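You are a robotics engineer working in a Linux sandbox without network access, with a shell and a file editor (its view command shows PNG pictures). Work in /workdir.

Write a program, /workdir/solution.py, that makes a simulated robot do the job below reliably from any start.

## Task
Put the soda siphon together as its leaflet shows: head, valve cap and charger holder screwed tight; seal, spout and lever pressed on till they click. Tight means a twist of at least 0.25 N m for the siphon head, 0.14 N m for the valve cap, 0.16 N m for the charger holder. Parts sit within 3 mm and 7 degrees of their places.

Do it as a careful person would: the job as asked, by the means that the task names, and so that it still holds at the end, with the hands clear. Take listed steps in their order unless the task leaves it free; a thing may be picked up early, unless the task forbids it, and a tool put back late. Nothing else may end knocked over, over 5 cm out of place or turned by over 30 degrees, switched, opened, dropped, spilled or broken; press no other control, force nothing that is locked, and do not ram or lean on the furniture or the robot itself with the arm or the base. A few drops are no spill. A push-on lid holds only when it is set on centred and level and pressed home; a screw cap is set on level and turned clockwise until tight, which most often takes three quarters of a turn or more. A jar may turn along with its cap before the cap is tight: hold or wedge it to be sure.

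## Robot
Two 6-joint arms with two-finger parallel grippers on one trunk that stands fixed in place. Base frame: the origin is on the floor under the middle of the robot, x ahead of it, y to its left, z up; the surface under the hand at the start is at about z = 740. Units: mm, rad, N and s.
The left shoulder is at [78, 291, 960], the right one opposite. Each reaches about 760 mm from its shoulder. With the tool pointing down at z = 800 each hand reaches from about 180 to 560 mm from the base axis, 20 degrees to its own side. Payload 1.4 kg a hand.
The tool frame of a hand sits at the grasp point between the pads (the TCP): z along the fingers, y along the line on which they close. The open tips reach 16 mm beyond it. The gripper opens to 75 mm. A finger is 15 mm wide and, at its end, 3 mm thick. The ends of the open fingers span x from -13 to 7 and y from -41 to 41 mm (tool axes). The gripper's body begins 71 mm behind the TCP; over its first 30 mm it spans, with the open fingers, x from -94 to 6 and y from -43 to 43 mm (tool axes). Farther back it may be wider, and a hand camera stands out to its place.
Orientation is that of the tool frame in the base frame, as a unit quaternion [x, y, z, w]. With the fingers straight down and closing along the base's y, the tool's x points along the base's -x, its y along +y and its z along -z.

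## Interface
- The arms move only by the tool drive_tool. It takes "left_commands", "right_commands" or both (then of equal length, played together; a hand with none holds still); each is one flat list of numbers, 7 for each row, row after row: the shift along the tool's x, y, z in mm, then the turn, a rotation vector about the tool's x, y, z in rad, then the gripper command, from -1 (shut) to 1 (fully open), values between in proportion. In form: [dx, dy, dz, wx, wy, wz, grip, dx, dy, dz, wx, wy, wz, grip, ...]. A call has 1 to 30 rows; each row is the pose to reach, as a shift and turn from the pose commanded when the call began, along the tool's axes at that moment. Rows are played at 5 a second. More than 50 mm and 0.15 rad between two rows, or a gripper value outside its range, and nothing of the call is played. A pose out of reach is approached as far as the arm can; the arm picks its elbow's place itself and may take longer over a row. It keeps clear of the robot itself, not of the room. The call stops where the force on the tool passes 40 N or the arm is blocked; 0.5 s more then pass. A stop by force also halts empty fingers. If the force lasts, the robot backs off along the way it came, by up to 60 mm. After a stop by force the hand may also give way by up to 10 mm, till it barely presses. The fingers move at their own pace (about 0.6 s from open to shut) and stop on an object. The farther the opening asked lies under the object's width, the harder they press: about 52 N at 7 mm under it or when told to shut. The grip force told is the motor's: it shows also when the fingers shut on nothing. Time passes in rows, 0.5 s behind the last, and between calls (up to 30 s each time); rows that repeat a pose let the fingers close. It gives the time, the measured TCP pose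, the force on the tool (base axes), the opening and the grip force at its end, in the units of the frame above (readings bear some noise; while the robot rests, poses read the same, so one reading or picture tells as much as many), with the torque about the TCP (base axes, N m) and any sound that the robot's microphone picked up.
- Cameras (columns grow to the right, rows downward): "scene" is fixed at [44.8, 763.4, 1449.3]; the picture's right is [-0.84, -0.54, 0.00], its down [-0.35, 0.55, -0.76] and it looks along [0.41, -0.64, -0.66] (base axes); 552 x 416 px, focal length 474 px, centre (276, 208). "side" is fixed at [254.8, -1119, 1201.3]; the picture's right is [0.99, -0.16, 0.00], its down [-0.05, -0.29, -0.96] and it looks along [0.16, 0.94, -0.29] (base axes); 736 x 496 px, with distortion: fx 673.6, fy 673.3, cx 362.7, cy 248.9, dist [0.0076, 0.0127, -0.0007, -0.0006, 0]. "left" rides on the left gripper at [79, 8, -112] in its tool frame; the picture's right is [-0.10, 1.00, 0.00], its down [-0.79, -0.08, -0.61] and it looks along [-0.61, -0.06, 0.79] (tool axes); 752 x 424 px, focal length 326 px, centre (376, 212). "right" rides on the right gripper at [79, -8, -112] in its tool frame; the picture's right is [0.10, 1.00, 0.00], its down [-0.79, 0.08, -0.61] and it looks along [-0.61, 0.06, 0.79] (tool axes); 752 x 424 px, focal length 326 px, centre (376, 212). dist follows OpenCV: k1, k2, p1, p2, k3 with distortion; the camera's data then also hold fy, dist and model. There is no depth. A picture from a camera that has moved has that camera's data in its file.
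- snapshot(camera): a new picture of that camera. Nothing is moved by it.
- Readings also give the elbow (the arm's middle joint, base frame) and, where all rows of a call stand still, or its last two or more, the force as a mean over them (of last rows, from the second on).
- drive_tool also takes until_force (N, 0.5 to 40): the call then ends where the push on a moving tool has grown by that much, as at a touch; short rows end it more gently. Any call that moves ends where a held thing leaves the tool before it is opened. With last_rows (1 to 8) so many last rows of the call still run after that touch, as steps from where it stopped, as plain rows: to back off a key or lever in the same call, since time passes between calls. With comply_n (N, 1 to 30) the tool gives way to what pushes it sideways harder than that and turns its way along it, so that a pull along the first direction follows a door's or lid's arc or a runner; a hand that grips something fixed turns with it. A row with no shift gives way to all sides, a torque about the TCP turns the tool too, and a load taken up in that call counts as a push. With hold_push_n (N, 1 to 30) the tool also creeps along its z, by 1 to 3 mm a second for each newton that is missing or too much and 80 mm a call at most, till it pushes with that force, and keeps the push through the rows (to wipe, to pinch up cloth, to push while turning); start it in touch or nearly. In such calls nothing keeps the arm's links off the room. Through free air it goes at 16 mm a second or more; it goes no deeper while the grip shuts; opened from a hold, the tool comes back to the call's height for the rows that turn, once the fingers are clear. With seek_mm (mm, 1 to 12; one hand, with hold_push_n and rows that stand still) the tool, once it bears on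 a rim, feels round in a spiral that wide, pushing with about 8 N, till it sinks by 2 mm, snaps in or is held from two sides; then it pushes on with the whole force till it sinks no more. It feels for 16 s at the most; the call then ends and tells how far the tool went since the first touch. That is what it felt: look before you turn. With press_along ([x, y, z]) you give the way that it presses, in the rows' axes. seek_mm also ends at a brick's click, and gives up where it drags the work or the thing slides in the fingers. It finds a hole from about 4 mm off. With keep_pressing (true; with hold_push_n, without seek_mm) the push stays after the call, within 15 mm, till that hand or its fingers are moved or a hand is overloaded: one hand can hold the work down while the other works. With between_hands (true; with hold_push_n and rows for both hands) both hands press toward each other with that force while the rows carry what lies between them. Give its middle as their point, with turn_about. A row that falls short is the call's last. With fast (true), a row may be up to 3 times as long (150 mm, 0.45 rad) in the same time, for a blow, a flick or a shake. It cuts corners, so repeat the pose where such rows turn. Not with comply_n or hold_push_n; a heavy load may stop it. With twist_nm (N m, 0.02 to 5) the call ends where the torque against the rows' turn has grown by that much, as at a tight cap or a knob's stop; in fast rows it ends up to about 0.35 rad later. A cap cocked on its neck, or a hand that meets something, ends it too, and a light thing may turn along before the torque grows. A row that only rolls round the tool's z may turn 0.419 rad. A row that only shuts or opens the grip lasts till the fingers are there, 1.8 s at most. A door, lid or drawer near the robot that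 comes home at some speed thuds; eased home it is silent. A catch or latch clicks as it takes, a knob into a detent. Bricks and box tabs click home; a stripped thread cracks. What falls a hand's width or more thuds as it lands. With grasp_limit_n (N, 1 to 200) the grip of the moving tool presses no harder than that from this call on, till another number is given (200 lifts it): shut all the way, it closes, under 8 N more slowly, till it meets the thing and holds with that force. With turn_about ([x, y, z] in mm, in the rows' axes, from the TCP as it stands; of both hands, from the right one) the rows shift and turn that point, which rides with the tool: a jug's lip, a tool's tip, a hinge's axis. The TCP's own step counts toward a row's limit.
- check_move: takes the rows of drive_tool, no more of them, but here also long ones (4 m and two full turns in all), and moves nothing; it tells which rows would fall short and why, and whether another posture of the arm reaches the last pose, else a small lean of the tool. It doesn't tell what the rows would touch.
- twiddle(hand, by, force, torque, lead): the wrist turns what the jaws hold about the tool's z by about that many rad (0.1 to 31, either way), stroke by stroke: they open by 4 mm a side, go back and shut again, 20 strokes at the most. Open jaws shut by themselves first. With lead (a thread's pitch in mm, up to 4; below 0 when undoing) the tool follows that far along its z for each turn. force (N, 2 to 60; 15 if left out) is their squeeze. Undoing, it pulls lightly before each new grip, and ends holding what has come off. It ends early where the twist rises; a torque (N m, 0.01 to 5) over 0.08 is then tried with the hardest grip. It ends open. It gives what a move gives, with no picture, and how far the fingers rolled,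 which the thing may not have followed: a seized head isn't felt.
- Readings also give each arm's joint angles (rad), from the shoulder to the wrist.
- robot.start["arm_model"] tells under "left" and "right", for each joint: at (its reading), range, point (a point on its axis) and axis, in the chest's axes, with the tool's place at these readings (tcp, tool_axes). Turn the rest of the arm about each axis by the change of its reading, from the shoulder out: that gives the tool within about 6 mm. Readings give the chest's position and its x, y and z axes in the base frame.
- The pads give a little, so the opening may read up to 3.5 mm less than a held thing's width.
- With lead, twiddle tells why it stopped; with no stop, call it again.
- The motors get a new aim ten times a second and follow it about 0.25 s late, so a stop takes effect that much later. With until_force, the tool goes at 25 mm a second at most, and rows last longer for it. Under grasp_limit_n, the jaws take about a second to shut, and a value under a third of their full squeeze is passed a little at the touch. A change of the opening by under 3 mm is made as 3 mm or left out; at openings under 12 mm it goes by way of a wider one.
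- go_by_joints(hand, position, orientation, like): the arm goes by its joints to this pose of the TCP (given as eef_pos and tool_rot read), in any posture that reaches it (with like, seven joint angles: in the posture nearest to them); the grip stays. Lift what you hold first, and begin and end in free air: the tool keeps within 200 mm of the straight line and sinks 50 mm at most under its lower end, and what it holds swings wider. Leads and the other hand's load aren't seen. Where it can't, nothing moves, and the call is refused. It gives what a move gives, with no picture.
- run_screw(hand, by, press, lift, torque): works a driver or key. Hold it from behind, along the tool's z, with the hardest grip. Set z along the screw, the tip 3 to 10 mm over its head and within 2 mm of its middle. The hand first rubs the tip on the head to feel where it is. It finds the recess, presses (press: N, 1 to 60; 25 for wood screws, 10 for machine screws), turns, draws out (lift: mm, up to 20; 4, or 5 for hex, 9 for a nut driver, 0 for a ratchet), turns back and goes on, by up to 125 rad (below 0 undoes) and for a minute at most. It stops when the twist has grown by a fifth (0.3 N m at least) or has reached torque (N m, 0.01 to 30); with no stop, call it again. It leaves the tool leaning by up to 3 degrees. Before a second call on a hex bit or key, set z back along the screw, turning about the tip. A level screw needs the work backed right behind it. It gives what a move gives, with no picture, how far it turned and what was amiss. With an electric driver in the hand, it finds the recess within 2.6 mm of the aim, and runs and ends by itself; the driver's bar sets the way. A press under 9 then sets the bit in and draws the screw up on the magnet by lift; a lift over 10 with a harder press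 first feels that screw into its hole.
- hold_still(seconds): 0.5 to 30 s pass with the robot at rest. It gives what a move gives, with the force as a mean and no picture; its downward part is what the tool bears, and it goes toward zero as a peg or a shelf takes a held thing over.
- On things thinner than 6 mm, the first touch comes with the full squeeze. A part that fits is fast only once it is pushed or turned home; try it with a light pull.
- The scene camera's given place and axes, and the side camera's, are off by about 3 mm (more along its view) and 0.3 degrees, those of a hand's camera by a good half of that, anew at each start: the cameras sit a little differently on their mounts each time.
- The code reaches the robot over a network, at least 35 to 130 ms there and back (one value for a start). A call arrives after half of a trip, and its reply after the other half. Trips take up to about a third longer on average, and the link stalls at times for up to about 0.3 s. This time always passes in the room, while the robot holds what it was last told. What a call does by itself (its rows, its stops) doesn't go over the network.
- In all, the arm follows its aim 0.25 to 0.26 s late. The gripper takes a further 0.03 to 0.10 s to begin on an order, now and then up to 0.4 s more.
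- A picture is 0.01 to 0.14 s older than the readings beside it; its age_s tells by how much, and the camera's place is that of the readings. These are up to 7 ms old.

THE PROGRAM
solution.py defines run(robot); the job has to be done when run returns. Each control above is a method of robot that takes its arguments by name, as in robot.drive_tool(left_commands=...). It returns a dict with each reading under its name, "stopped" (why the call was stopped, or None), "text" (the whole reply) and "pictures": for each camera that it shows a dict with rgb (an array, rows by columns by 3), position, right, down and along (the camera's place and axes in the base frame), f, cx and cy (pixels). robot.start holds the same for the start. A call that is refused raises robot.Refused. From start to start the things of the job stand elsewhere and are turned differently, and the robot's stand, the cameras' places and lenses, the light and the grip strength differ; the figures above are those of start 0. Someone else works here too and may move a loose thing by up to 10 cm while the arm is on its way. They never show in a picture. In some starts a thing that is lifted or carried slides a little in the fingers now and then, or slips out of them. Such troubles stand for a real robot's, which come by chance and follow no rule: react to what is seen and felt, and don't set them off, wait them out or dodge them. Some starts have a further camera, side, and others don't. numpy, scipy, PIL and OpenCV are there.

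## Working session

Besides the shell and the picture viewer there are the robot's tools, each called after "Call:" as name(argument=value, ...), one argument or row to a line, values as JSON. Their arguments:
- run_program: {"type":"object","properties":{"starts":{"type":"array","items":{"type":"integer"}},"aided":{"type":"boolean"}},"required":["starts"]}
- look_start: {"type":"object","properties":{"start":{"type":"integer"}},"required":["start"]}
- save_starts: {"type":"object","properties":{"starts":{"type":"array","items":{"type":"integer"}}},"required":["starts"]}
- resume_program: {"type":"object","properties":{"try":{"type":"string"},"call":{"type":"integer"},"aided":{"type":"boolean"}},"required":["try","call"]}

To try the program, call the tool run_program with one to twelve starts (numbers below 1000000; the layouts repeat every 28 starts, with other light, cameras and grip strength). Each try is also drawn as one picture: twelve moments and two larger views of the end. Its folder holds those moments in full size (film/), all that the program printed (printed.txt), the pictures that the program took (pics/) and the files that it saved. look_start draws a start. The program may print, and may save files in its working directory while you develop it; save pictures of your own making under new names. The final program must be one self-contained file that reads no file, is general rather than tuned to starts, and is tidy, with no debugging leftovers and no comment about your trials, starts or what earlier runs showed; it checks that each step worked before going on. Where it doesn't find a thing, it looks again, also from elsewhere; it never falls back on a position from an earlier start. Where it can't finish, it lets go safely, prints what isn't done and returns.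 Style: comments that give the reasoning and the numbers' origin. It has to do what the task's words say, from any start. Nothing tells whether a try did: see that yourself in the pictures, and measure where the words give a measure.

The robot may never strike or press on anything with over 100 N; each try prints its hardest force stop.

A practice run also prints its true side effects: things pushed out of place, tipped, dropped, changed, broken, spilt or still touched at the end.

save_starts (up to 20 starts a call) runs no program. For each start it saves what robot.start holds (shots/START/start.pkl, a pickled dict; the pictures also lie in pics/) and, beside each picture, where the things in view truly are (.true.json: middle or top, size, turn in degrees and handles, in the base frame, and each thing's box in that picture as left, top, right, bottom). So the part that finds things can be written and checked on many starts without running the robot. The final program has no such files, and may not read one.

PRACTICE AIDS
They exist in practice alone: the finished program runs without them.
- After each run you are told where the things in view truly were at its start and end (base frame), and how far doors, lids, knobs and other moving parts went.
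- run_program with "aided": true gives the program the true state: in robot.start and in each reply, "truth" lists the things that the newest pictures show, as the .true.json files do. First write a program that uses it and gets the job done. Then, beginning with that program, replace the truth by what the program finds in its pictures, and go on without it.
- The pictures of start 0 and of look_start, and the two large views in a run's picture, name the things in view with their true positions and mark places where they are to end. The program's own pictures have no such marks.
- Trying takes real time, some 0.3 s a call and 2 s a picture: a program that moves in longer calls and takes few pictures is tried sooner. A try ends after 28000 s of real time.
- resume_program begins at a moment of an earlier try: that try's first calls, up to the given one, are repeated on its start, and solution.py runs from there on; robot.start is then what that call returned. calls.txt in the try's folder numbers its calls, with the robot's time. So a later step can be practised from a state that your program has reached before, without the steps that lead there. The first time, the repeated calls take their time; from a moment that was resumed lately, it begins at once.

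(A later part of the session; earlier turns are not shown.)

```bash
cd /workdir; cat src/i_skills.py src/z_debug.py tools/e1.py tools/build.py
```

```text
# ---------------------------------------------------------------------------
# Looking, picking up and setting down
# ---------------------------------------------------------------------------

def aimed(hand, x, y, z, yaw, lean):
    """A tool pose of the left hand, or its mirror image for the right one."""
    return shift(x, SIDE[hand] * y, z) @ turn("z", SIDE[hand] * yaw) @ turn("y", -lean) @ DOWN


# These five views of each hand cover the table in reach, and their turns show the wrist's errors.
SURVEY = [(290, 190, 1010, 0, -2), (380, 220, 1030, 0, 14), (470, 220, 1050, 0, 30), (400, 90, 1000, 80, 0),
          (430, 330, 1000, -80, 0)]
PARKED = (300, 430, 1030, 30, 14)
SQUEEZE = {"bottle": 200, "gasket": 10, "seal": 10, "spring": 10}  # N; rubber and the spring would give


class Hands(Planner):
    def __init__(self, robot):
        super().__init__(robot)
        self.album = []  # pictures of the whole table
        self.held = dict.fromkeys(SIDE)  # the Hold that each hand grips

    def look(self, hands, *wanted):
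        """Takes pictures and learns from all in them. Tells which things were seen in place and which missed."""
        seen = {}
        for hand in hands:
            for name, there in self.see(self.snap(hand), wanted).items():
                seen[name] = there or seen.get(name, False)
        return seen

    def park(self, hand):
        goal = aimed(hand, *PARKED)
        if np.linalg.norm(gap(self.pose(hand), goal)[:3]) > 30:
            self.travel(hand, goal)

    def survey(self, names):
        self.album = []
        for hand in SIDE:
            self.park(hand)
        for hand in SIDE:
            for view in SURVEY:
                self.travel(hand, aimed(hand, *view))
                self.album.append(self.snap(hand))
                self.see_fingers(self.album[-1])
            self.park(hand)
        self.find(names, self.album)
        for picture in self.album:
            picture.bodies = [(SHAPES[name], self.pose(name)) for name in self.things()]
            picture.bodies += [body for hand, (T, _, opening) in picture.state.items() for body in gripper(hand, T, opening)]

    def begin(self):
        for hand in SIDE:
            x, y, z = self.read[hand][:3, 3]
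            if z < 985:
                self.slide(hand, pose((min(x, 400), y, 990), self.read[hand]))
        self.survey(CUES)
        self.find_leaflet(self.album)
        self.floor = TABLE

    def pick(self, name, grasp):
        hand = grasp.hand
        self.park(OTHER[hand])
        self.grip[hand] = OPEN
        self.travel(hand, self.pose(name) @ grasp.T @ shift(z=-BACK))
        for back, doubt in ((BACK, 5), (18, 2)):
            self.slide(hand, self.pose(name) @ grasp.T @ shift(z=-back))
            self.unsettle(name, doubt)
            if not self.look([hand], name).get(name):
                raise Trouble(f"the {name} isn't where it was")
            self.grip[hand] = grasp.opening
        goal = self.pose(name) @ grasp.T
        self.slide(hand, goal, 8)
        self.settle(hand, goal, within=0.7)
        self.squeeze(name, hand, grasp.hold.width, SQUEEZE.get(name, 30))
        # The pads centre the part between them and set its sides along them.
        pads = pose(apply(self.pose(name), grasp.hold.frame[:3, 3]), self.pose(hand))
        off = apply(inv(self.pose(hand)), pads[:3, 3])[1]
        self.hang(name, hand, pose(-off * pads[:3, 1]) @ self.pose(name), pads, (1, 0, 1, 1, 1, 1),
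                  sigmas((0.5, 0.2, 0.5), (0.5, 1.5, 0.5)))
        self.held[hand] = grasp.hold
        self.slide(hand, shift(z=25) @ self.pose(hand), 8)
        self.look([hand], name)

    def squeeze(self, name, hand, width, force):
        self.fingers(hand, 0, grasp_limit_n=force)
        # The pads give by up to 3.5 mm.
        if not -5 < self.opening[hand] - width < 3:
            raise Trouble(f"the fingers shut to {self.opening[hand]:.1f} mm on the {name}")

    def aim(self, kind, name, T):
        """The pose, spun as suits the arm, in which to leave a held part at a station."""
        hand, grasp = self.parent[name], inv(self.local[name])
        family = Family(self.held[hand], 0, spins(10 if name in SPINS else 360) @ grasp)
        _, best = kind(self, {hand: Room(self, hand, OTHER[hand])}, name, T, [family]).best(hand, 0)
        if best is None:
            raise Trouble(f"the {name} can't be placed as it is held")
        return T @ best @ inv(grasp)

    def let_go(self, name, parent, T, spread, play):
        hand = self.parent[name]
        self.fingers(hand, self.held[hand].width + 2 * play)
        self.hang(name, parent, T, T, np.zeros(6), np.zeros(6))
        self.P[self.index[name], self.index[name]] = spread
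        self.held[hand] = None

    def set_down(self, name, T):
        """Puts a held thing on the table."""
        hand, T = self.parent[name], self.aim(OnTable, name, T)
        self.travel(hand, shift(z=25) @ T @ inv(self.local[name]))
        self.unsettle(name)
        self.look([hand], name)
        self.slide(hand, shift(z=4) @ T @ inv(self.local[name]), 8)
        self.step(hand, (0, 0, TABLE - 1 - apply(self.pose(name), SHAPES[name].skin)[:, 2].min()), 1.5)
        T = pose(gap(T, self.pose(name))[:3] * (1, 1, 0)) @ T
        self.let_go(name, None, T, resting_spread(name, T, 4, 4), PLAY)
        self.slide(hand, self.pose(hand) @ shift(z=-BACK))
        self.loosen(hand, sigmas(2, 0.3))
        self.look([hand], name)

    def move_bottle(self):
        """Stands the bottle where both arms can work on it, and it is in the way of as little as may be."""
        rooms, kinds = self.rooms(), families("bottle")
        here = OnTable(self, rooms, "bottle", self.pose("bottle"), kinds)
        for spot, _ in itertools.islice(self.free_spots("bottle", 45, WORKPLACE), 4):
            if np.linalg.norm(spot - here.T[:2, 3]) < 25:
                return
            there = OnTable(self, rooms, "bottle", shift(*spot, TABLE), kinds)
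            if grasp := transfer(here, there):
                self.pick("bottle", grasp)
                return self.set_down("bottle", there.T)


# ---------------------------------------------------------------------------
# Fitting the parts
# ---------------------------------------------------------------------------

WORKPLACE = (320, 0)


class Fitter(Hands):
    def fetch(self, name):
        """Takes a part in hand so that it can be fitted, by way of the table if need be."""
        for _ in range(3):
            grasp, stop = self.plan(name)
            if grasp is None:
                raise Trouble(f"there is no way to take the {name}")
            self.pick(name, grasp)
            if stop is None:
                return grasp.hand
            self.set_down(name, stop.T)
        raise Trouble(f"the {name} doesn't come to lie as it should")

    def tool_for(self, name, height, aside=(0, 0, 0), tip=(0, 0, 0), spun=None):
        """The tool's pose that has the held part above its seat, tipped about its lower end by a rotation vector."""
        seat = self.seat(name)
        if name in SPINS:
            seat = seat @ turn("z", heading((inv(seat) @ (self.pose(name) if spun is None else spun))[:3, 0]))
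        return nudge(seat @ shift(z=height), np.r_[aside, tip]) @ inv(self.local[name])

    def height(self, name):
        """How far a part is above its seat."""
        return (inv(self.seat(name)) @ self.pose(name))[2, 3]

    def line_up(self, name, *where, within=0.5):
        self.settle(self.parent[name], self.tool_for(name, *where), self.local[name][:3, 3], within)

    def watch(self, hand, spot):
        """Brings the other hand's camera to see a spot from the side."""
        other = OTHER[hand]
        view = self.viewpoint(other, spot, 12, spot - self.pose(hand + " eye")[:3, 3])
        if view is not None:
            self.grip[other] = OPEN
            self.travel(other, view)

    def carry(self, name):
        """Takes a held part to just above its entry, with the other hand watching."""
        hand, entry, T = self.parent[name], SEATS[name].entry, self.aim(OnSeat, name, self.seat(name))
        self.travel(hand, self.tool_for(name, entry + HOVER + 3, spun=T))
        self.watch(hand, apply(T, (0, 0, entry + 3)))

    def sight(self, name, doubt):
        """Looks with both cameras at a held part and its seat, which may both have moved a little."""
        hand = self.parent[name]
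        self.unsettle(name, doubt)
        self.unsettle("bottle", doubt / 2)
        return self.look([hand, OTHER[hand]], name, SEATS[name].parent)

    def tipping(self, name, turn_of):
        """Which way to slide a tipped part into its seat: along the pads' line, where it can't swing in them."""
        hand, seat = self.parent[name], SEATS[name]
        ways = [sign * unit(self.pose(hand)[:3, 1] * (1, 1, 0)) for sign in (1, -1)]
        ways = [(way, math.radians(seat.lean) * np.cross(UP, way)) for way in ways]
        costs = [strain(self.posture(hand, self.tool_for(name, seat.entry + HOVER, tip=tip))) for _, tip in ways]
        return ways[np.argsort(costs)[turn_of % 2 * np.isfinite(costs).all()]]

    def enter(self, name, attempt=0, error=(0, 0, 0)):
        """Gets a held part started in its seat; tells whether it went in.

        Each move lands some 0.5 mm off, as much as the play of the close fits. So such a part is tipped till one
        edge dips in, and slid on till that edge meets the wall and centres it.
        """
        hand, seat = self.parent[name], SEATS[name]
        way, tip = self.tipping(name, attempt)
        dip, short = seat.radius * np.linalg.norm(tip), (1 + seat.radius / 12) * way * bool(seat.lean)
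        self.slide(hand, self.tool_for(name, seat.entry + HOVER, -short, tip), 6)
        self.sight(name, 1.5)
        self.slide(hand, self.tool_for(name, seat.entry + dip + 4, -short, tip), 4)
        self.sight(name, 0.2)
        self.line_up(name, seat.entry + dip + 1.5, error - short, tip)
        marks = np.array([(0, 0, 0), -(dip + 1.3) * UP, 1.6 * short - (dip + 3.5) * UP, 1.3 * short - (dip + 7.5) * UP])
        self.play(hand, [pose(step) @ self.read[hand] for a, b in zip(marks, marks[1:]) for step in np.linspace(a, b, 5)[1:]])
        return self.height(name) < seat.entry - 3.5

    def sink(self, name, height):
        """Lowers a started part, in short steps so that a jam builds up little force; tells whether it got there."""
        while (now := self.height(name)) > height + 1.5:
            goal = max(now - 12, height)
            self.slide(self.parent[name], self.tool_for(name, goal), 4)
            if self.height(name) > (now + goal) / 2:
                return False
        return True

    def start(self, name):
        for attempt in range(6):
            if self.enter(name, attempt):
                return
        raise Trouble(f"the {name} doesn't go in")

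    def release(self, name):
        hand = self.parent[name]
        self.let_go(name, SEATS[name].parent, self.tool_for(name, 0) @ self.local[name], np.diag(sigmas(1, 1) ** 2), 3)
        self.slide(hand, self.pose(hand) @ shift(z=-35))
        return self.look([hand, OTHER[hand]], name)


# ======================= development harness (not part of the final program) =======================
import pickle, time, base64, zlib, traceback
from PIL import Image
np.set_printoptions(precision=2, suppress=True, linewidth=220)
TRUE = {'bottle':'siphon bottle','collar':'neck collar','sleeve':'level sleeve','riser':'riser tube','gasket':'neck gasket','head':'siphon head','piston':'valve piston','spring':'valve spring','cap':'valve cap','spout':'siphon spout','seal':'inlet seal','charger':'gas charger','holder':'charger holder','lever':'siphon lever'}
LOG = open('log.txt', 'w', buffering=1) if 'OFFLINE' not in globals() else None
def log(*a):
    if LOG: print(*a, file=LOG)

class Spy:
    def __init__(s, robot, n=0): s.r, s.n, s.start, s.Refused, s.truth = robot, n, robot.start, robot.Refused, {}
    def __getattr__(s, k):
        f = getattr(s.r, k)
        def call(**kw):
            s.n += 1; r = f(**kw)
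            for t in r.get('truth') or []: s.truth[t['name']] = t
            if k != 'snapshot' and 'time_s' in r:
                h = kw.get('hand') or ('left' if 'left_commands' in kw else 'right'); c = kw.get(h + '_commands', [])
                extra = [l for l in r['text'].split('\n') if l and not l.startswith(('left_', 'right_', 'time_s', 'chest', 'left joints allow', 'right joints allow'))]
                log(f"  #{s.n} {r['time_s']:.1f} {k[:5]} {h[0]} n{len(c)//7}", np.array(c[-7:]), {a: b for a, b in kw.items() if 'commands' not in a} or '', '->', r[h + '_eef_pos'], 'F', r[h + '_ft_force'], 'M', r[h + '_ft_torque'], 'w', r[h + '_gripper_width'], r[h + '_gripper_force'], extra or '')
            return r
        return call

_see = Sight.see
def see(self, picture, names, others=True):
    before = {n: (self.pose(n), self.spread(n, self.recall(picture))) for n in self.things()}; T0 = picture.T
    seen = _see(self, picture, names, others)
    if LOG and others:
        n = self.robot.n; self.recall(picture); im = cv2.resize(picture.rgb, None, fx=2, fy=2, interpolation=cv2.INTER_CUBIC)
        for name in self.things():
            o = Outline(picture, SHAPES[name], self.pose(name), self.bodies(name))
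            for u in o.uv * 2 + 0.5: cv2.circle(im, (int(u[0] * 16), int(u[1] * 16)), 8, {True: (0, 255, 0), False: (255, 0, 255), None: (0, 200, 255)}[seen.get(name)], -1, cv2.LINE_AA, 4)
        Image.fromarray(picture.rgb).save(f'r{n:04d}.png'); Image.fromarray(im[::-1, ::-1]).save(f'o{n:04d}.jpg', quality=85)
        held = [m for m in self.things() if self.parent[m] in SIDE]
        log(f'  #{n} look {picture.hand[0]}', 'seen', ' '.join(m.upper() if m in names else m[:3] for m in seen if seen[m]), '| MISSED' * (not all(seen.values())), *[m.upper() if m in names else m[:3] for m in seen if not seen[m]],
            *[f'| {m} rel {offs(self, m)} sd {np.sqrt(np.diag(self.spread(m, SEATS[m].parent))) * (1, 1, 1, 57, 57, 57)}' for m in held if m in SEATS])
        pickle.dump((picture.hand, picture.T, {m: self.pose(m) for m in self.things()}, {h: (self.pose(h), self.opening[h]) for h in SIDE}, seen, T0, before, np.median(self.whites[picture.hand], axis=0)), open(f'o{n:04d}.pkl', 'wb'))
    return seen
Sight.see = see

def offs(self, m):
    D = inv(pose(self.seat(m)[:3, 3])) @ self.pose(m)
    return np.r_[D[:3, 3], np.degrees(D[:2, 2])]

def tr(self, *names):
    return {n: (t['centre'], t['foot_top_z'], t['tilt'], t['yaw']) for n in names if (t := self.robot.truth.get(TRUE[n]))}

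def checkpoint(self, tag):
    d = {k: v for k, v in self.__dict__.items() if k not in ('robot', 'last', 'album', 'latest')}
    d['held'] = {h: g and g.__dict__ for h, g in self.held.items()}
    d['album'] = [(p.hand, p.state, np.packbits(p.pale[::2, ::2]), [(n, T) for s, T in p.bodies for n in SHAPES if SHAPES[n] is s]) for p in self.album]
    pickle.dump((self.robot.n, d), open(f'cp_{tag}.pkl', 'wb')); log('CHECKPOINT', tag, self.robot.n)

def start(robot, cls):
    if 'RESUME' in globals():
        n, d = pickle.loads(zlib.decompress(base64.b64decode(RESUME))); self = cls(Spy(robot, n)); self.__dict__.update(d); self.take(robot.start)
        self.held = {h: g and Hold(**g) for h, g in self.held.items()}
        album, self.album = self.album, []
        for hand, state, pale, bodies in album:
            p = Picture(dict(rgb=np.zeros((424, 752, 3), np.uint8), f=326.2, cx=376, cy=212), pose()); p.hand, p.state = hand, state
            p.pale = np.unpackbits(pale).reshape(212, 376).repeat(2, 0).repeat(2, 1) > 0; self.album.append(p)
            p.bodies = [(SHAPES[n], T) for n, T in bodies] + [b for h, (T, _, o) in state.items() for b in gripper(h, T, o)]
        return self
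    return cls(Spy(robot))

def brief(f):
    def run(robot):
        try: f(robot)
        except Exception as e:
            log(traceback.format_exc()); print('EXC', repr(e), [f'{x.name}:{x.lineno}' for x in traceback.extract_tb(e.__traceback__)][-4:])
    return run
@brief
def run(robot):
    self=start(robot,Fitter); t0=time.time()
    if 'RESUME' not in globals():
        self.begin(); print('found',len(self.things()),round(time.time()-t0)); checkpoint(self,'begin')
        self.move_bottle(); print('bottle',self.pose('bottle')[:3,3],tr(self,'bottle')['bottle'][0],round(time.time()-t0))
    for name in ('collar','sleeve','riser','gasket','head'):
        checkpoint(self,name)
        try: h=self.fetch(name)
        except Trouble as e:
            print(e); self.survey([name]); h=self.fetch(name)
        self.carry(name); checkpoint(self,name+'_gate')
        low=release_height(name,h,inv(self.local[name]),self.held[h].width)
        for a in range(5):
            ok=self.enter(name,a); log('ENTER',name,ok,offs(self,name))
            if ok: break
        if name=='head': print(name,a+1,offs(self,name)); checkpoint(self,'head_in'); break
        ok=ok and self.sink(name,low+.5); s=self.sight(name,1); o=offs(self,name)
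        if not ok: print(name,'stuck',o); return
        s=self.release(name); print(name,'tries',a+1,'low',round(low,1),o.round(1),'end',s.get(name),offs(self,name).round(1),round(time.time()-t0))
# build.py [experiment.py] [run/cp_tag]  -> solution.py (dev);  build.py final -> solution.py without the harness
import sys,glob,pickle,zlib,base64
a=sys.argv[1:]; s=''.join(open(f).read() for f in sorted(glob.glob('/workdir/src/[a-y]_*.py')))
if a!=['final']:
    s+=open('/workdir/src/z_debug.py').read()
    for x in a:
        if x.endswith('.py'): s+='\n'+open(x).read()
        else:
            b=open(f'/workdir/runs/{x}.pkl','rb').read(); s+='\nRESUME=%r\n'%base64.b64encode(zlib.compress(b))
            import pickletools; print('resume at call',next(arg for op,arg,_ in pickletools.genops(b) if op.name.startswith('BININT')))
open('/workdir/solution.py','w').write(s); compile(s,'solution.py','exec')
```

```bash
cd /workdir; cat src/e_pictures.py src/f_sight.py
```

```text
# ---------------------------------------------------------------------------
# Pictures: colours, and fitting a shape's edges to them
# ---------------------------------------------------------------------------

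# Ranges of hue (degrees), saturation and brightness, with the table taken as white of brightness 1.
# They hold some 90 % of each colour's pixels in ten lightings. Metal and white have no colour to go by.
COLOURS = {
    BLUE: ((208, 232), (0.38, 1), (0.2, 9)), RED: ((-10, 12), (0.45, 1), (0.35, 9)),
    ORANGE: ((14, 34), (0.48, 1), (0.38, 9)), BRASS: ((30, 70), (0.35, 1), (0.15, 1.25)),
    YELLOW: ((38, 62), (0.38, 1), (0.45, 9)), WOOD: ((26, 46), (0.28, 0.7), (0.4, 9)),
    GREEN: ((120, 178), (0.22, 1), (0.12, 9)), BLACK: ((-60, 300), (0, 0.35), (0, 0.58)),
    SLATE: ((180, 240), (0.07, 0.4), (0.3, 1.15)),
}


def sample(image, uv):
    uv = uv.astype(np.float32)
    return cv2.remap(image, uv[..., 0], uv[..., 1], cv2.INTER_LINEAR, borderMode=cv2.BORDER_REPLICATE)


class Picture:
    def __init__(self, data, T):
        self.rgb, self.T = data["rgb"], T
        self.focus, self.centre = data["f"], np.array([data["cx"], data["cy"]]) - 0.5
        self.size = np.array(self.rgb.shape[1::-1])
        self.smooth = cv2.GaussianBlur(self.rgb.astype(np.float32), (0, 0), 0.6)
        # Edge strength (saturating) times the cosine and sine of twice the edge's direction: summed along
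        # an outline it is high for the right edges and averages out in clutter. Hue counts more than brightness.
        grey = self.smooth.mean(axis=2, keepdims=True)
        mixed = grey + 2 * (self.smooth - grey)
        du, dv = cv2.Sobel(mixed, cv2.CV_32F, 1, 0) / 8, cv2.Sobel(mixed, cv2.CV_32F, 0, 1) / 8
        uu, vv, uv = (du * du).mean(axis=2), (dv * dv).mean(axis=2), (du * dv).mean(axis=2)
        weak = (0.025 * (cv2.blur(grey, (7, 7)) + 30)) ** 2
        self.directions = cv2.GaussianBlur(np.dstack([uu - vv, 2 * uv]) / (uu + vv + weak)[..., None], (0, 0), 0.8)
        self.steep = uu + vv > weak
        self.colours, self.lit, self.pale, self.bare = {}, None, None, None

    def balance(self, white):
        """Sorts the pixels by colour, given that of the table."""
        hsv = cv2.cvtColor(self.smooth / np.float32(white), cv2.COLOR_RGB2HSV)
        hsv[..., 0] = (hsv[..., 0] + 60) % 360 - 60
        self.lit = hsv[..., 2] > 0.55
        # In a shadow wider than any part, brightness counts against that of the shaded table.
        hsv[..., 2] /= np.clip(cv2.morphologyEx(hsv[..., 2], cv2.MORPH_CLOSE, np.ones((91, 91))), 0.15, 1)
        for colour, ranges in COLOURS.items():
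            self.colours[colour] = cv2.inRange(hsv, *np.array(ranges, float).T.copy()).astype(np.float32) / 255
        self.pale = (hsv[..., 1] < 0.22) & (hsv[..., 2] > 0.4)
        self.bare = self.pale & ~self.steep

    @property
    def eye(self):
        return self.T[:3, 3]

    def project(self, points):
        seen = (points - self.eye) @ self.T[:3, :3]
        return self.centre + self.focus * seen[..., :2] / np.maximum(seen[..., 2:], 1)

    def rays(self, uv):
        return unit(np.c_[(uv - self.centre) / self.focus, np.ones(len(uv))]) @ self.T[:3, :3].T

    def inside(self, uv, margin=3):
        return ((uv > margin) & (uv < self.size - 1 - margin)).all(axis=-1)

    def on_plane(self, uv, height):
        """Where pixels meet a level plane; far away if they look above it."""
        rays = self.rays(uv)
        return self.eye + rays * (height - self.eye[2]) / np.minimum(rays[:, 2:], -1e-3)

    def motion(self, T, points):
        """How the pixels of a body's points move with a twist in its frame: points x 2 x 6."""
        to_eye = inv(self.T) @ T
        seen = apply(to_eye, points)
        along = (np.eye(3)[:2] - (seen[:, :2] / seen[:, 2:])[..., None] * UP) @ to_eye[:3, :3]
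        along *= self.focus / seen[:, 2:, None]
        return np.concatenate([along, np.cross(points[:, None], along)], axis=2)

    def find_edges(self, uv, normals, reach):
        """For each point the way along its normal to the likeliest edge within reach, and a weight."""
        steps = np.arange(-reach - 1, reach + 1.01, 0.5)
        line = uv[:, None] + steps[:, None] * normals[:, None]
        profile = sum(sample(self.smooth, line + k * normals[:, None, ::-1] * (-1, 1)) for k in (-1, 0, 1)) / 3
        change = profile[:, 2:] - profile[:, :-2]
        strength = np.sqrt(change.mean(axis=2) ** 2 + 4 * change.var(axis=2)) / (profile.mean(axis=(1, 2))[:, None] + 30)
        before, at, after, steps = strength[:, :-2], strength[:, 1:-1], strength[:, 2:], steps[2:-2]
        score = np.sqrt(at) * np.exp(-(steps / reach) ** 2) * ((at > before) & (at >= after))
        best = np.arange(len(uv)), score.argmax(axis=1)
        way = steps[best[1]] + 0.25 * (before - after)[best] / np.minimum((before - 2 * at + after)[best], -1e-6)
        weight = np.clip((at[best] - 0.012) / 0.04, 0, 1) * (score[best] > 0)
        return np.where(weight > 0, way, 0), weight


class Outline:
    """The edges of a body that a picture should show, with the body's colour to either side of each."""

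    def __init__(self, picture, shape, T, others):
        pixel = max(np.linalg.norm(apply(T, shape.middle) - picture.eye), 60) / picture.focus
        points, tangents = shape.edges(T, picture.eye, 2.5 * pixel)
        world = apply(T, points)
        uv = picture.project(world)
        ahead = picture.project(world + 0.1 * tangents @ T[:3, :3].T) - uv
        normals = unit(ahead[:, ::-1] * (-1, 1) + 1e-12)
        keep = picture.inside(uv) & (np.linalg.norm(ahead, axis=1) > 0.02 / pixel)
        points, uv, normals, far = points[keep], uv[keep], normals[keep], np.linalg.norm(world[keep] - picture.eye, axis=1)
        rays = picture.rays(np.vstack([uv, uv - 1.5 * normals, uv + 1.5 * normals, uv - 4 * normals, uv + 4 * normals]))
        depth, colour = (a.reshape(3, -1) for a in shape.cast(T, picture.eye, rays[:3 * len(uv)]))
        behind, _ = cast(others, picture.eye, rays)
        behind = behind.reshape(5, -1)
        own = depth[0] > far - 0.3
        # Where two solids meet flush there is no edge, and the gripper's creases aren't modelled.
        with np.errstate(invalid="ignore"):
            flush = (colour[1] == colour[2]) & ((np.abs(depth[1] + depth[2] - 2 * far) < 0.4 * pixel) | (colour[1] == ROBOT))
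        own &= ~flush & (colour[1:].max(axis=0) > 0)
        keep = own & (behind.min(axis=0) > far - 1.5)
        self.shown = keep.sum() / max(own.sum(), 1) * len(uv) / max(len(world), 1)
        self.points, self.uv, self.normals = points[keep], uv[keep], normals[keep]
        self.sides = (colour[1:] * (depth[1:] < behind[1:3])).T[keep]
        self.outward = (self.sides[:, 0] > 0) * 1.0 - (self.sides[:, 1] > 0)
        self.weight = np.where(self.sides[:, 0] == self.sides[:, 1], 0.5, 1.0)

    def __len__(self):
        return len(self.points)


def agreement(picture, outline, uv, reach):
    """Edge and colour agreement (each up to 1) of an outline at these pixels, for all shifts within reach."""
    def summed(image, at, weights):
        at = np.round(at).astype(int)
        low, span = at.min(axis=0), 2 * reach + 1
        patch = cv2.warpAffine(image, np.c_[np.eye(2), reach - low], tuple((np.ptp(at, axis=0) + span).tolist()),
                               flags=cv2.INTER_NEAREST)
        u, v = (at - low).T
        windows = np.lib.stride_tricks.sliding_window_view(patch, (span, span), axis=(0, 1))[v, u]
        return np.tensordot(weights.astype(np.float32), windows, weights.ndim)

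    (nu, nv), share = outline.normals.T, outline.weight / outline.weight.sum()
    edges = summed(picture.directions, uv, np.c_[nu * nu - nv * nv, 2 * nu * nv] * share[:, None])
    colours = np.zeros_like(edges)
    beside = uv[:, None] + outline.normals[:, None] * np.array([-1.5, 1.5])[:, None]
    for colour in set(outline.sides.ravel()) & set(picture.colours):
        within = outline.sides == colour
        without = ~within & within[:, ::-1]
        weights = (within - without * within.sum() / max(without.sum(), 1)) / np.count_nonzero(outline.sides)
        colours += summed(picture.colours[colour], (beside + without[..., None] * (beside - uv[:, None]))[within | without],
                          weights[within | without])
    return edges, colours


class Fit:
    """The pose near T at which a shape best matches a picture, given the spread of its twist against the camera."""

    def __init__(self, picture, shape, T, spread, others):
        self.picture, self.shape, self.start, self.others = picture, shape, T, others
        values, vectors = np.linalg.eigh(spread)
        self.root = vectors * np.sqrt(np.maximum(values, 1e-12))
        self.T, self.off, self.edges, self.colour = T, np.zeros(6), 0.0, 0.0
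        self.tinted = all(solid.colour in COLOURS for solid in shape.solids)
        self.outline = Outline(picture, shape, T, others)
        if len(self.outline) >= 8:
            self.search()
            self.refine()

    def at(self, off):
        """The pose for an offset told in sigmas."""
        return moved(self.start, self.root @ off)

    def search(self):
        """Tries all likely shifts in the picture, for a few of the likely turns and sizes."""
        motion = self.picture.motion(self.start, self.outline.points) @ self.root
        slide = motion.mean(axis=0)
        _, sizes, ways = np.linalg.svd(slide)
        reach = int(min(3 * sizes[0] + 1, 70))
        _, bends, modes = np.linalg.svd((motion @ ways[2:].T).reshape(-1, 4) / math.sqrt(len(motion)), full_matrices=False)
        counts = np.minimum((bends[:2] * 1.2).astype(int), (6, 2))
        to_off = slide.T @ np.linalg.inv(slide @ slide.T + 0.1 * np.eye(2))
        offs = np.dstack(np.mgrid[-reach:reach + 1, -reach:reach + 1][::-1]) @ to_off.T
        best = -np.inf
        for steps in np.ndindex(*(2 * counts + 1)):
            bend = (steps - counts) / (counts + 0.5) * 2.7 @ modes[:2] @ ways[2:]
            uv = self.picture.project(apply(self.at(bend), self.outline.points))
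            score = sum(agreement(self.picture, self.outline, uv, reach)) - 0.012 * ((offs + bend) ** 2).sum(axis=2)
            if score.max() > best:
                best, self.off = score.max(), bend + offs[np.unravel_index(score.argmax(), score.shape)]

    def refine(self):
        """Robust least squares on the edges nearby. Leaves the measurement as information and pull."""
        picture, nuisance = self.picture, np.zeros(3)
        for step, reach in enumerate((3.5, 3, 2.5, 2, 1.5, 1.5)):
            self.T = self.at(self.off)
            if step in (0, 3):
                self.outline = outline = Outline(picture, self.shape, self.T, self.others)
                if len(outline) < 8:
                    return
            # Blur and light widen an outline by some 0.25 px and shift it by some 0.1 px, all its points alike.
            extra = np.c_[0.25 * outline.outward, 0.1 * outline.normals]
            uv = picture.project(apply(self.T, outline.points)) + outline.normals * (extra @ nuisance)[:, None]
            way, found = picture.find_edges(uv, outline.normals, reach)
            # Neighbouring points err alike, so an outline counts as 40 points of 0.3 px at the most.
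            weight = outline.weight * found / (1 + (2.5 * way / reach) ** 2) ** 2 * min(1, 40 / len(uv)) / 0.3 ** 2
            J = np.c_[(picture.motion(self.T, outline.points) * outline.normals[..., None]).sum(axis=1), extra]
            A = J.T @ (J * weight[:, None])
            b = J.T @ (weight * way) + A @ np.r_[self.root @ self.off, nuisance]
            out = A[:6, 6:] @ np.linalg.inv(A[6:, 6:] + np.eye(3))
            self.information, self.pull = A[:6, :6] - out @ A[6:, :6], b[:6] - out @ b[6:]
            self.off = np.linalg.solve(self.root.T @ self.information @ self.root + np.eye(6), self.root.T @ self.pull)
            nuisance = np.linalg.solve(A[6:, 6:] + np.eye(3), b[6:] - A[6:, :6] @ self.root @ self.off)
        self.T = self.at(self.off)
        self.edges = np.average(found * (np.abs(way) < 0.9), weights=outline.weight)
        self.colour = float(agreement(picture, outline, uv, 0)[1][0, 0])

    def apart(self):
        """The share of bare table just outside the outline."""
        outline = self.outline
        around = (outline.uv + 4 * outline.normals * outline.outward[:, None])[outline.outward != 0]
        around = around[np.isinf(self.shape.cast(self.T, self.picture.eye, self.picture.rays(around))[0])]
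        u, v = np.clip(around, 0, self.picture.size - 1).astype(int).T
        return self.picture.bare[v, u].sum() / max(len(u), 1)


# ---------------------------------------------------------------------------
# Finding things on the table and following them
# ---------------------------------------------------------------------------

# The colour that leads to each thing (None: any small patch of edges). Things are sought in this order,
# the unmistakable ones first, so that they are accounted for when the plain ones are sought.
CUES = {"head": GREEN, "collar": BLUE, "gasket": RED, "block": WOOD, "riser": YELLOW, "holder": GREEN,
        "bottle": BLACK, "seal": ORANGE, "cap": BLACK, "lever": BLACK, "piston": BRASS, "sleeve": None,
        "charger": SLATE, "spout": None, "spring": None}
PLAIN = {"bottle", "sleeve", "charger", "spout", "spring"}


def level_frame(name, T):
    """The base's axes at a thing's middle."""
    return pose(apply(T, SHAPES[name].middle))


def resting_spread(name, T, mm, degrees):
    """The spread of a thing that may have slid and turned on the table."""
    flat = abs(T[2, 2]) > 0.99
    A = adjoint(inv(T) @ level_frame(name, T))
    return A @ np.diag(sigmas((mm, mm, 0.05 if flat else 0.25), (*[0.05 if flat else 0.5] * 2, degrees)) ** 2) @ A.T


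class Sight(Belief):
    def __init__(self):
        super().__init__()
        self.opening = dict.fromkeys(SIDE, OPEN)
        self.whites = {hand: [] for hand in SIDE}

    def bodies(self, *but):
        return ([(SHAPES[name], self.pose(name)) for name in self.things() if name not in but]
                + [body for hand in SIDE if hand not in but for body in gripper(hand, self.pose(hand), self.opening[hand])])

    def state(self):
        return {hand: (self.read[hand], self.q[hand], self.opening[hand]) for hand in SIDE}

    def restore(self, state):
        for hand, (T, q, self.opening[hand]) in state.items():
            self.note(hand, T, q)

    def develop(self, hand, data):
        """A picture with the state of the arms it was taken in."""
        picture = Picture(data, self.pose(hand + " eye"))
        picture.hand, picture.state = hand, self.state()
        uv = np.mgrid[4:picture.size[0]:12, 4:picture.size[1]:12].reshape(2, -1).T
        # The table is the bright, nearly grey surface within reach.
        rgb, far = picture.smooth[uv[:, 1], uv[:, 0]], np.linalg.norm(picture.on_plane(uv, TABLE)[:, :2], axis=1)
        grey = rgb[(far < 720) & (rgb.min(axis=1) > 0.7 * rgb.max(axis=1)) & (rgb.max(axis=1) > 100)]
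        if len(grey) > 150 or not self.whites[hand]:
            self.whites[hand].append(np.median(grey if len(grey) else rgb, axis=0))
        picture.balance(np.median(self.whites[hand], axis=0))
        return picture

    def recall(self, picture):
        """Goes back to the moment of a picture; gives the name of its camera."""
        self.restore(picture.state)
        picture.T = self.pose(picture.hand + " eye")
        return picture.hand + " eye"

    def see_fingers(self, picture):
        """Learns how the camera sits on its hand."""
        for side in (-1, 1):
            eye, hand = self.recall(picture), picture.hand
            T = self.pose(hand) @ shift(y=side * self.opening[hand] / 2)
            H = self.relative(hand, eye, T)
            fit = Fit(picture, FINGERTIPS[side], T, H @ self.P @ H.T, [])
            if fit.edges > 0.6:
                self.learn(H, fit.information / 4, fit.pull / 4)

    def unsettle(self, name, share=1.0):
        """Admits that a thing may have moved a little: slid or swung between the pads, or slid on the table."""
        root = self.root(name)
        if root in SIDE:
            self.loosen(name, share * sigmas((1, 0.1, 1), (0.3, 2, 0.3)), self.pose(root) @ shift(z=10))
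        else:
            self.loosen(root, share * sigmas((1, 1, 0), (0, 0, 1)), level_frame(root, self.pose(root)))

    def match(self, picture, name, slack=0.0):
        """Fits a thing to a picture, with so many mm more doubt than is known of."""
        T, H = self.pose(name), self.relative(name, self.recall(picture))
        A = adjoint(pose(SHAPES[name].middle))
        spread = H @ self.P @ H.T + A @ np.diag(sigmas(slack, slack / 3) ** 2) @ A.T
        fit = Fit(picture, SHAPES[name], T, spread, self.bodies(name))
        fit.good = (fit.edges > 0.5 and fit.outline.shown > 0.25 and fit.off @ fit.off < 30
                    and (fit.colour > 0.2 or not fit.tinted))
        return fit, H

    def see(self, picture, wanted, others=True):
        """Learns from the things in a picture. Tells of each in view whether it was where it should be.

        Plain things are easily mistaken, so they count only if they are wanted; those get a wider search too.
        """
        seen = {}
        for name in [name for name in CUES if name in self.parent and (name in wanted or (others and name not in PLAIN))]:
            fit, H = self.match(picture, name)
            if name in wanted and fit.edges < 0.75 and fit.outline.shown > 0.35:
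                wide, _ = self.match(picture, name, 4.0)
                if wide.good and wide.edges > fit.edges + 0.1:
                    self.loosen(picture.hand, sigmas(3, 0.5))
                    self.unsettle(name, 3)
                    fit, H = self.match(picture, name)
            if fit.good and (name in wanted or fit.outline.shown > 0.5):
                self.learn(H, fit.information, fit.pull)
                seen[name] = True
            elif fit.outline.shown > 0.6 and len(fit.outline) >= 16:
                seen[name] = False
        return seen

    def leads(self, picture, name):
        """Places on the table that are worth a try for a thing, each with how far off it may be."""
        shape, cue = SHAPES[name], CUES[name]
        mask = picture.colours[cue] > 0 if cue else picture.steep
        v, u = np.nonzero(mask[::2, ::2])
        x, y, _ = picture.on_plane(2 * np.c_[u, v], TABLE + 10).T
        u, v = (a[(x > 130) & (x < 900) & (np.abs(y) < 720)] for a in (u, v))
        free = np.isinf(cast(self.bodies(name), picture.eye, picture.rays(2 * np.c_[u, v]))[0])
        mask = np.zeros(mask[::2, ::2].shape, np.uint8)
        mask[v[free], u[free]] = 1
        _, _, boxes, middles = cv2.connectedComponentsWithStats(cv2.dilate(mask, np.ones((2, 2), np.uint8)))
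        leads = []
        for (left, top, width, height, area), uv in zip(boxes[1:], 2 * middles[1:] - 1):
            around = picture.bare[max(2 * top - 8, 0):2 * (top + height) + 6, max(2 * left - 8, 0):2 * (left + width) + 6]
            rim = np.r_[around[0], around[-1], around[:, 0], around[:, -1]].mean()
            size = 44 if name == "bottle" else shape.radius
            at = picture.on_plane(uv[None], TABLE + (6 if name == "bottle" else min(shape.middle[2], 15)))[0]
            across = 2 * math.hypot(width, height) * np.linalg.norm(at - picture.eye) / picture.focus
            if area >= 7 and rim > 0.3 and 0.6 * size < across < 4.5 * size + 10:
                leads.append((at[:2], 0.35 * size + 2))
        return leads

    def guesses(self, picture, name):
        """The poses of a thing that one picture suggests."""
        self.recall(picture)
        shape, others, fits = SHAPES[name], self.bodies(name), []
        for at, doubt in self.leads(picture, name):
            tried = []
            for tilt in RESTS[name]:
                fixed = name in ROUND and tilt % 180 == 0
                for degrees in [0] if fixed else range(0, 360, 10 if shape.radius > 60 else 20):
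                    T = resting(name, tilt, *at, degrees)
                    outline = Outline(picture, shape, T, others if shape.radius > 90 else [])
                    if len(outline) >= 8 and outline.shown > 0.4:
                        reach = int(2 * doubt * picture.focus / np.linalg.norm(T[:3, 3] - picture.eye))
                        tried.append((sum(agreement(picture, outline, outline.uv, min(reach, 70))).max(), T))
            for score, T in sorted(tried, key=lambda entry: -entry[0])[:2]:
                if score > 0.25:
                    fits.append(Fit(picture, shape, T, resting_spread(name, T, doubt, 7), others))
        fits = [fit for fit in fits if fit.edges > 0.5 and fit.outline.shown > 0.4]
        return [fit.T for fit in sorted(fits, key=lambda fit: -self.evidence(name, fit))[:2] if self.evidence(name, fit) > 0]

    def evidence(self, name, fit):
        """How much a fit speaks for (above zero) or against a thing being there."""
        if len(fit.outline) < 8:
            return 0.0
        apart = 1 if name == "bottle" else min(fit.apart() / 0.6, 1)
        colour = min(fit.colour / 0.4, 1) if fit.tinted else 1
        return (fit.edges * apart * max(colour, 0) - 0.45) * fit.outline.shown

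    def find(self, names, pictures):
        """Seeks things in some pictures, and keeps for each the guess that all of them support best."""
        now = self.state()
        for name in [name for name in CUES if name in names]:
            self.forget(name)
            best, found = 0.15, None
            for source in pictures:
                for T in self.guesses(source, name):
                    if found is not None and np.abs(gap(T, found) / sigmas(3, 5)).max() < 1:
                        continue
                    spread, total = resting_spread(name, T, 3, 3) + self.spread(self.recall(source), None, T), 0
                    for picture in pictures:
                        doubt = spread + self.spread(self.recall(picture), None, T)
                        total += self.evidence(name, Fit(picture, SHAPES[name], T, doubt, self.bodies()))
                    if total > best:
                        best, found, first = total, T, source
                if best > 1:
                    break
            if found is not None:
                self.add(name, None, found, resting_spread(name, found, 12, 4))
                for picture in sorted(pictures, key=lambda picture: picture is not first):
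                    self.see(picture, [name], False)
        self.restore(now)

    def find_leaflet(self, pictures):
        """Places the leaflet where all pictures show a sheet full of print with a plain margin round it."""
        now, printed = self.state(), []
        for picture in pictures:
            self.recall(picture)
            uv = np.mgrid[0:picture.size[1]:4, 0:picture.size[0]:4][::-1]
            depth, _ = cast(self.bodies("leaflet"), picture.eye, picture.rays(uv.reshape(2, -1).T))
            hidden = cv2.dilate(np.isfinite(depth).reshape(uv.shape[1:]).astype(np.uint8), np.ones((5, 5)))
            busy = cv2.blur(picture.steep.astype(np.float32), (15, 15))[::4, ::4]
            printed.append((np.minimum(busy / 0.4, 1) - 0.5) * (hidden == 0))
        up, across = np.mgrid[-0.15:1.16:0.1, -255:256:30].reshape(2, -1)
        sheet, sign = np.c_[134 * up, across, 265 * up], np.where((np.abs(across) < 210) & (up > 0) & (up < 1), 1, -1)
        best = 0
        for steps in (np.mgrid[450:876:25, -500:501:40, -60:61:10], np.mgrid[-24:25:6, -40:41:8, -8:9:2]):
            places = best + steps.reshape(3, -1).T
            points = np.array([apply(shift(x, y, TABLE) @ turn("z", a), sheet) for x, y, a in places])
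            votes = sum(sample(image, picture.project(points) / 4) for picture, image in zip(pictures, printed)) @ sign
            best = places[votes.argmax()]
        # The blur makes the sheet look larger, and so some 15 mm nearer, than it is.
        self.add("leaflet", None, shift(*best[:2], TABLE) @ turn("z", best[2]) @ shift(x=15), np.zeros((6, 6)))
        self.restore(now)
```

```bash
cd /workdir; cat tools/lg.sh tools/ed.py tools/ovs.py tools/ov.py tools/fake.py tools/t_plan.py; ls runs; ls runs/018_start2805 | grep -v '^[or][0-9]' ; ls pics view start0 start0/*
```

```text
#!/bin/bash
# lg.sh RUN from to : compact log
awk -v a=$2 -v b=$3 '{if (match($0,/^  #[0-9]+/)) n=substr($0,4,RLENGTH-3)+0; if (n>=a && n<=b) print}' /workdir/runs/$1*/log.txt | sed -E 's/ +/ /g; s/\[ /[/g; s/ drive//; s/ sd \[.*//; s/(seen)( (block|leaflet))*/\1/' | cut -c1-${4:-170}
def sub(f,a,b,n=1):
    f='/workdir/src/'+f if '/' not in f else f
    s=open(f).read(); assert a in s,(f,a); open(f,'w').write(s.replace(a,b) if n==0 else s.replace(a,b,n))
def between(f,a,b,new):
    "replaces from the start of a up to (not including) b"
    f='/workdir/src/'+f if '/' not in f else f
    s=open(f).read(); i=s.index(a); j=s.index(b,i+1) if b else len(s); open(f,'w').write(s[:i]+new+s[j:])
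# ovs.py "RUN n.. opts" "RUN n.. opts" ... : several ov.py calls, tiled as 500px squares (needs -c)
import subprocess,sys,numpy as np,cv2
from PIL import Image
ims=[]
for a in sys.argv[1:]:
    subprocess.run(['python','/workdir/tools/ov.py']+a.split()); im=np.array(Image.open('/workdir/view/a.png'))
    ims+=[t for t in (im[i:i+500,j:j+500] for i in range(0,im.shape[0],500) for j in range(0,im.shape[1],500)) if t.any()]
c=min(len(ims),4); ims=[cv2.resize(t,(380,380),interpolation=cv2.INTER_AREA) for t in ims]
while len(ims)%c: ims.append(ims[0]*0)
Image.fromarray(np.vstack([np.hstack(ims[i:i+c]) for i in range(0,len(ims),c)])).save('/workdir/view/a.png')
# ov.py RUN n1 n2 ... [-c part[:size]] [-r]  tiles overlay pictures (cropped round a part); -r raw pictures
exec(open('/workdir/tools/lib.py').read())
import os,glob
a=sys.argv[1:]; run=glob.glob(f'/workdir/runs/{a[0]}*')[0]; part=None; raw='-r' in a; a=[x for x in a if x!='-r']
if '-c' in a: i=a.index('-c'); part=a[i+1]; del a[i:i+2]
ims=[]
if os.path.exists('/workdir/view/a.png'): os.remove('/workdir/view/a.png')
ALL=sorted(int(f[-8:-4]) for f in glob.glob(run+'/o*.pkl'))
for n in map(int,a[1:]):
    n=ALL[n] if n<0 else min(ALL,key=lambda k:abs(k-n))
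    hand,T,P,G,seen=pickle.load(open(f'{run}/o{n:04d}.pkl','rb'))[:5]
    im=np.array(Image.open(f'{run}/o{n:04d}.jpg'))
    if raw: im=cv2.resize(np.array(Image.open(f'{run}/r{n:04d}.png').convert('RGB')),None,fx=2,fy=2,interpolation=cv2.INTER_CUBIC)[::-1,::-1]
    if part:
        nm,sz=(part+':100').split(':')[:2]; p=apply(inv(T),apply(P[nm],SHAPES[nm].middle if nm not in('bottle','riser') else (0,0,175))); u=np.array([1504,848])-2*(np.array([376,212])+326.2*p[:2]/p[2]); s=float(sz)/p[2]*652/500
        im=cv2.warpAffine(np.ascontiguousarray(im),np.array([[s,0,u[0]-250*s],[0,s,u[1]-250*s]]),(500,500),flags=cv2.INTER_CUBIC|cv2.WARP_INVERSE_MAP)
    else: im=cv2.resize(im,(752,424),interpolation=cv2.INTER_AREA)
    im=np.ascontiguousarray(im); cv2.putText(im,f'{n}{hand[0]}',(5,20),0,.6,(255,255,0),2); ims.append(im)
tile(ims,cols=min(len(ims),3 if part else 2))
# a kinematic stand-in for planning tests: perfect arms, things where the truth says
exec(open('/workdir/tools/lib.py').read())
from truth import truth
def world(s,cls=None):
    class F(cls or Fitter):
        def is_table(self,spot,r): return True
    self=F.__new__(F); Sight.__init__(self); self.grip=dict.fromkeys(SIDE,OPEN); self.floor=TABLE; self.held=dict.fromkeys(SIDE); self.album=[]
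    for h in SIDE: T=aimed(h,*PARKED); self.note(h,T,joints(h,T))
    t=truth(s)
    for m in list(SH)+['block','leaflet']:
        tt=t.get(SH.get(m,{'block':'draining block'}.get(m,m)))
        if not tt: continue
        x,y=tt['centre'][:2]; a=tt['yaw']; tilt=RESTS[m][0]
        if m=='leaflet': self.add(m,None,shift(x,y,TABLE)@turn('z',a+90)@shift(x=-67),np.zeros((6,6))); continue
        if m=='spout': tilt,a=-92,a+177
        if m=='lever': tilt=-90
        if m in('sleeve','charger') and tt['tilt']>45: tilt=RESTS[m][1]
        self.add(m,None,resting(m,tilt,x,y,a),np.zeros((6,6)))
    return self
exec(open('/workdir/tools/fake.py').read())
ORDER=list(SEATS)
for s in map(int,sys.argv[1:]):
    w=world(s); t0=time.time(); out=[]
    spot=next(w.free_spots('bottle',45,WORKPLACE))[0]; r=w.rooms(); k=families('bottle')
    g=transfer(OnTable(w,r,'bottle',w.pose('bottle'),k),OnTable(w,r,'bottle',shift(*spot,TABLE),k)); out.append(f'{spot} {g and round(g.cost,1)}')
    w.local['bottle']=shift(*spot,TABLE)
    for m in ORDER:
        if m not in w.parent: out.append(m+' ?'); w.add(m,SEATS[m].parent,SEATS[m].T,np.zeros((6,6))); continue
        txt=m[:3]; t1=time.time()
        for i in range(3):
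            g,stop=w.plan(m); txt+=f' {g.hand[0]}{g.cost:.1f}/{angle(g.T[:3,2],-UP):.0f}' if g else ' NONE'
            if stop is None: break
            w.local[m]=stop.T; txt+='>'
        out.append(txt+(f' ({time.time()-t1:.0f}s)' if time.time()-t1>8 else '')); w.add(m,SEATS[m].parent,SEATS[m].T@(turn('z',-90) if m=='head' else pose()),np.zeros((6,6)))
    print(s,' | '.join(out),round(time.time()-t0),flush=True)
003_start0
004_start0
005_start0
007_start13
008_start13
008_start19
009_start13
010_start2800
010_start2801
010_start2803
010_start2804
010_start2808
010_start2809
010_start2811
010_start2814
010_start2823
010_start2824
011_start2801
012_start2800
013_start2801
014_start2800
014_start2801
015_start2800
015_start2805
015_start2806
015_start2813
016_start2813
017_start2802
017_start2805
017_start2806
017_start2813
018_start2805
018_start2806
018_start2807
018_start2813
calls.txt
cp_begin.pkl
cp_collar.pkl
cp_collar_gate.pkl
cp_gasket.pkl
cp_gasket_gate.pkl
cp_head.pkl
cp_head_gate.pkl
cp_head_in.pkl
cp_riser.pkl
cp_riser_gate.pkl
cp_sleeve.pkl
cp_sleeve_gate.pkl
film
film.png
log.txt
pics
printed.txt
solution.py
pics:

start0:
pics

start0/pics:
000_left.json
000_left.png
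000_right.json
000_right.png
000_scene.json
000_scene.png
000_side.json
000_side.png

view:
a.png
b.png
lay.txt
scenes0.png
scenes1.png
scenes2.png
```

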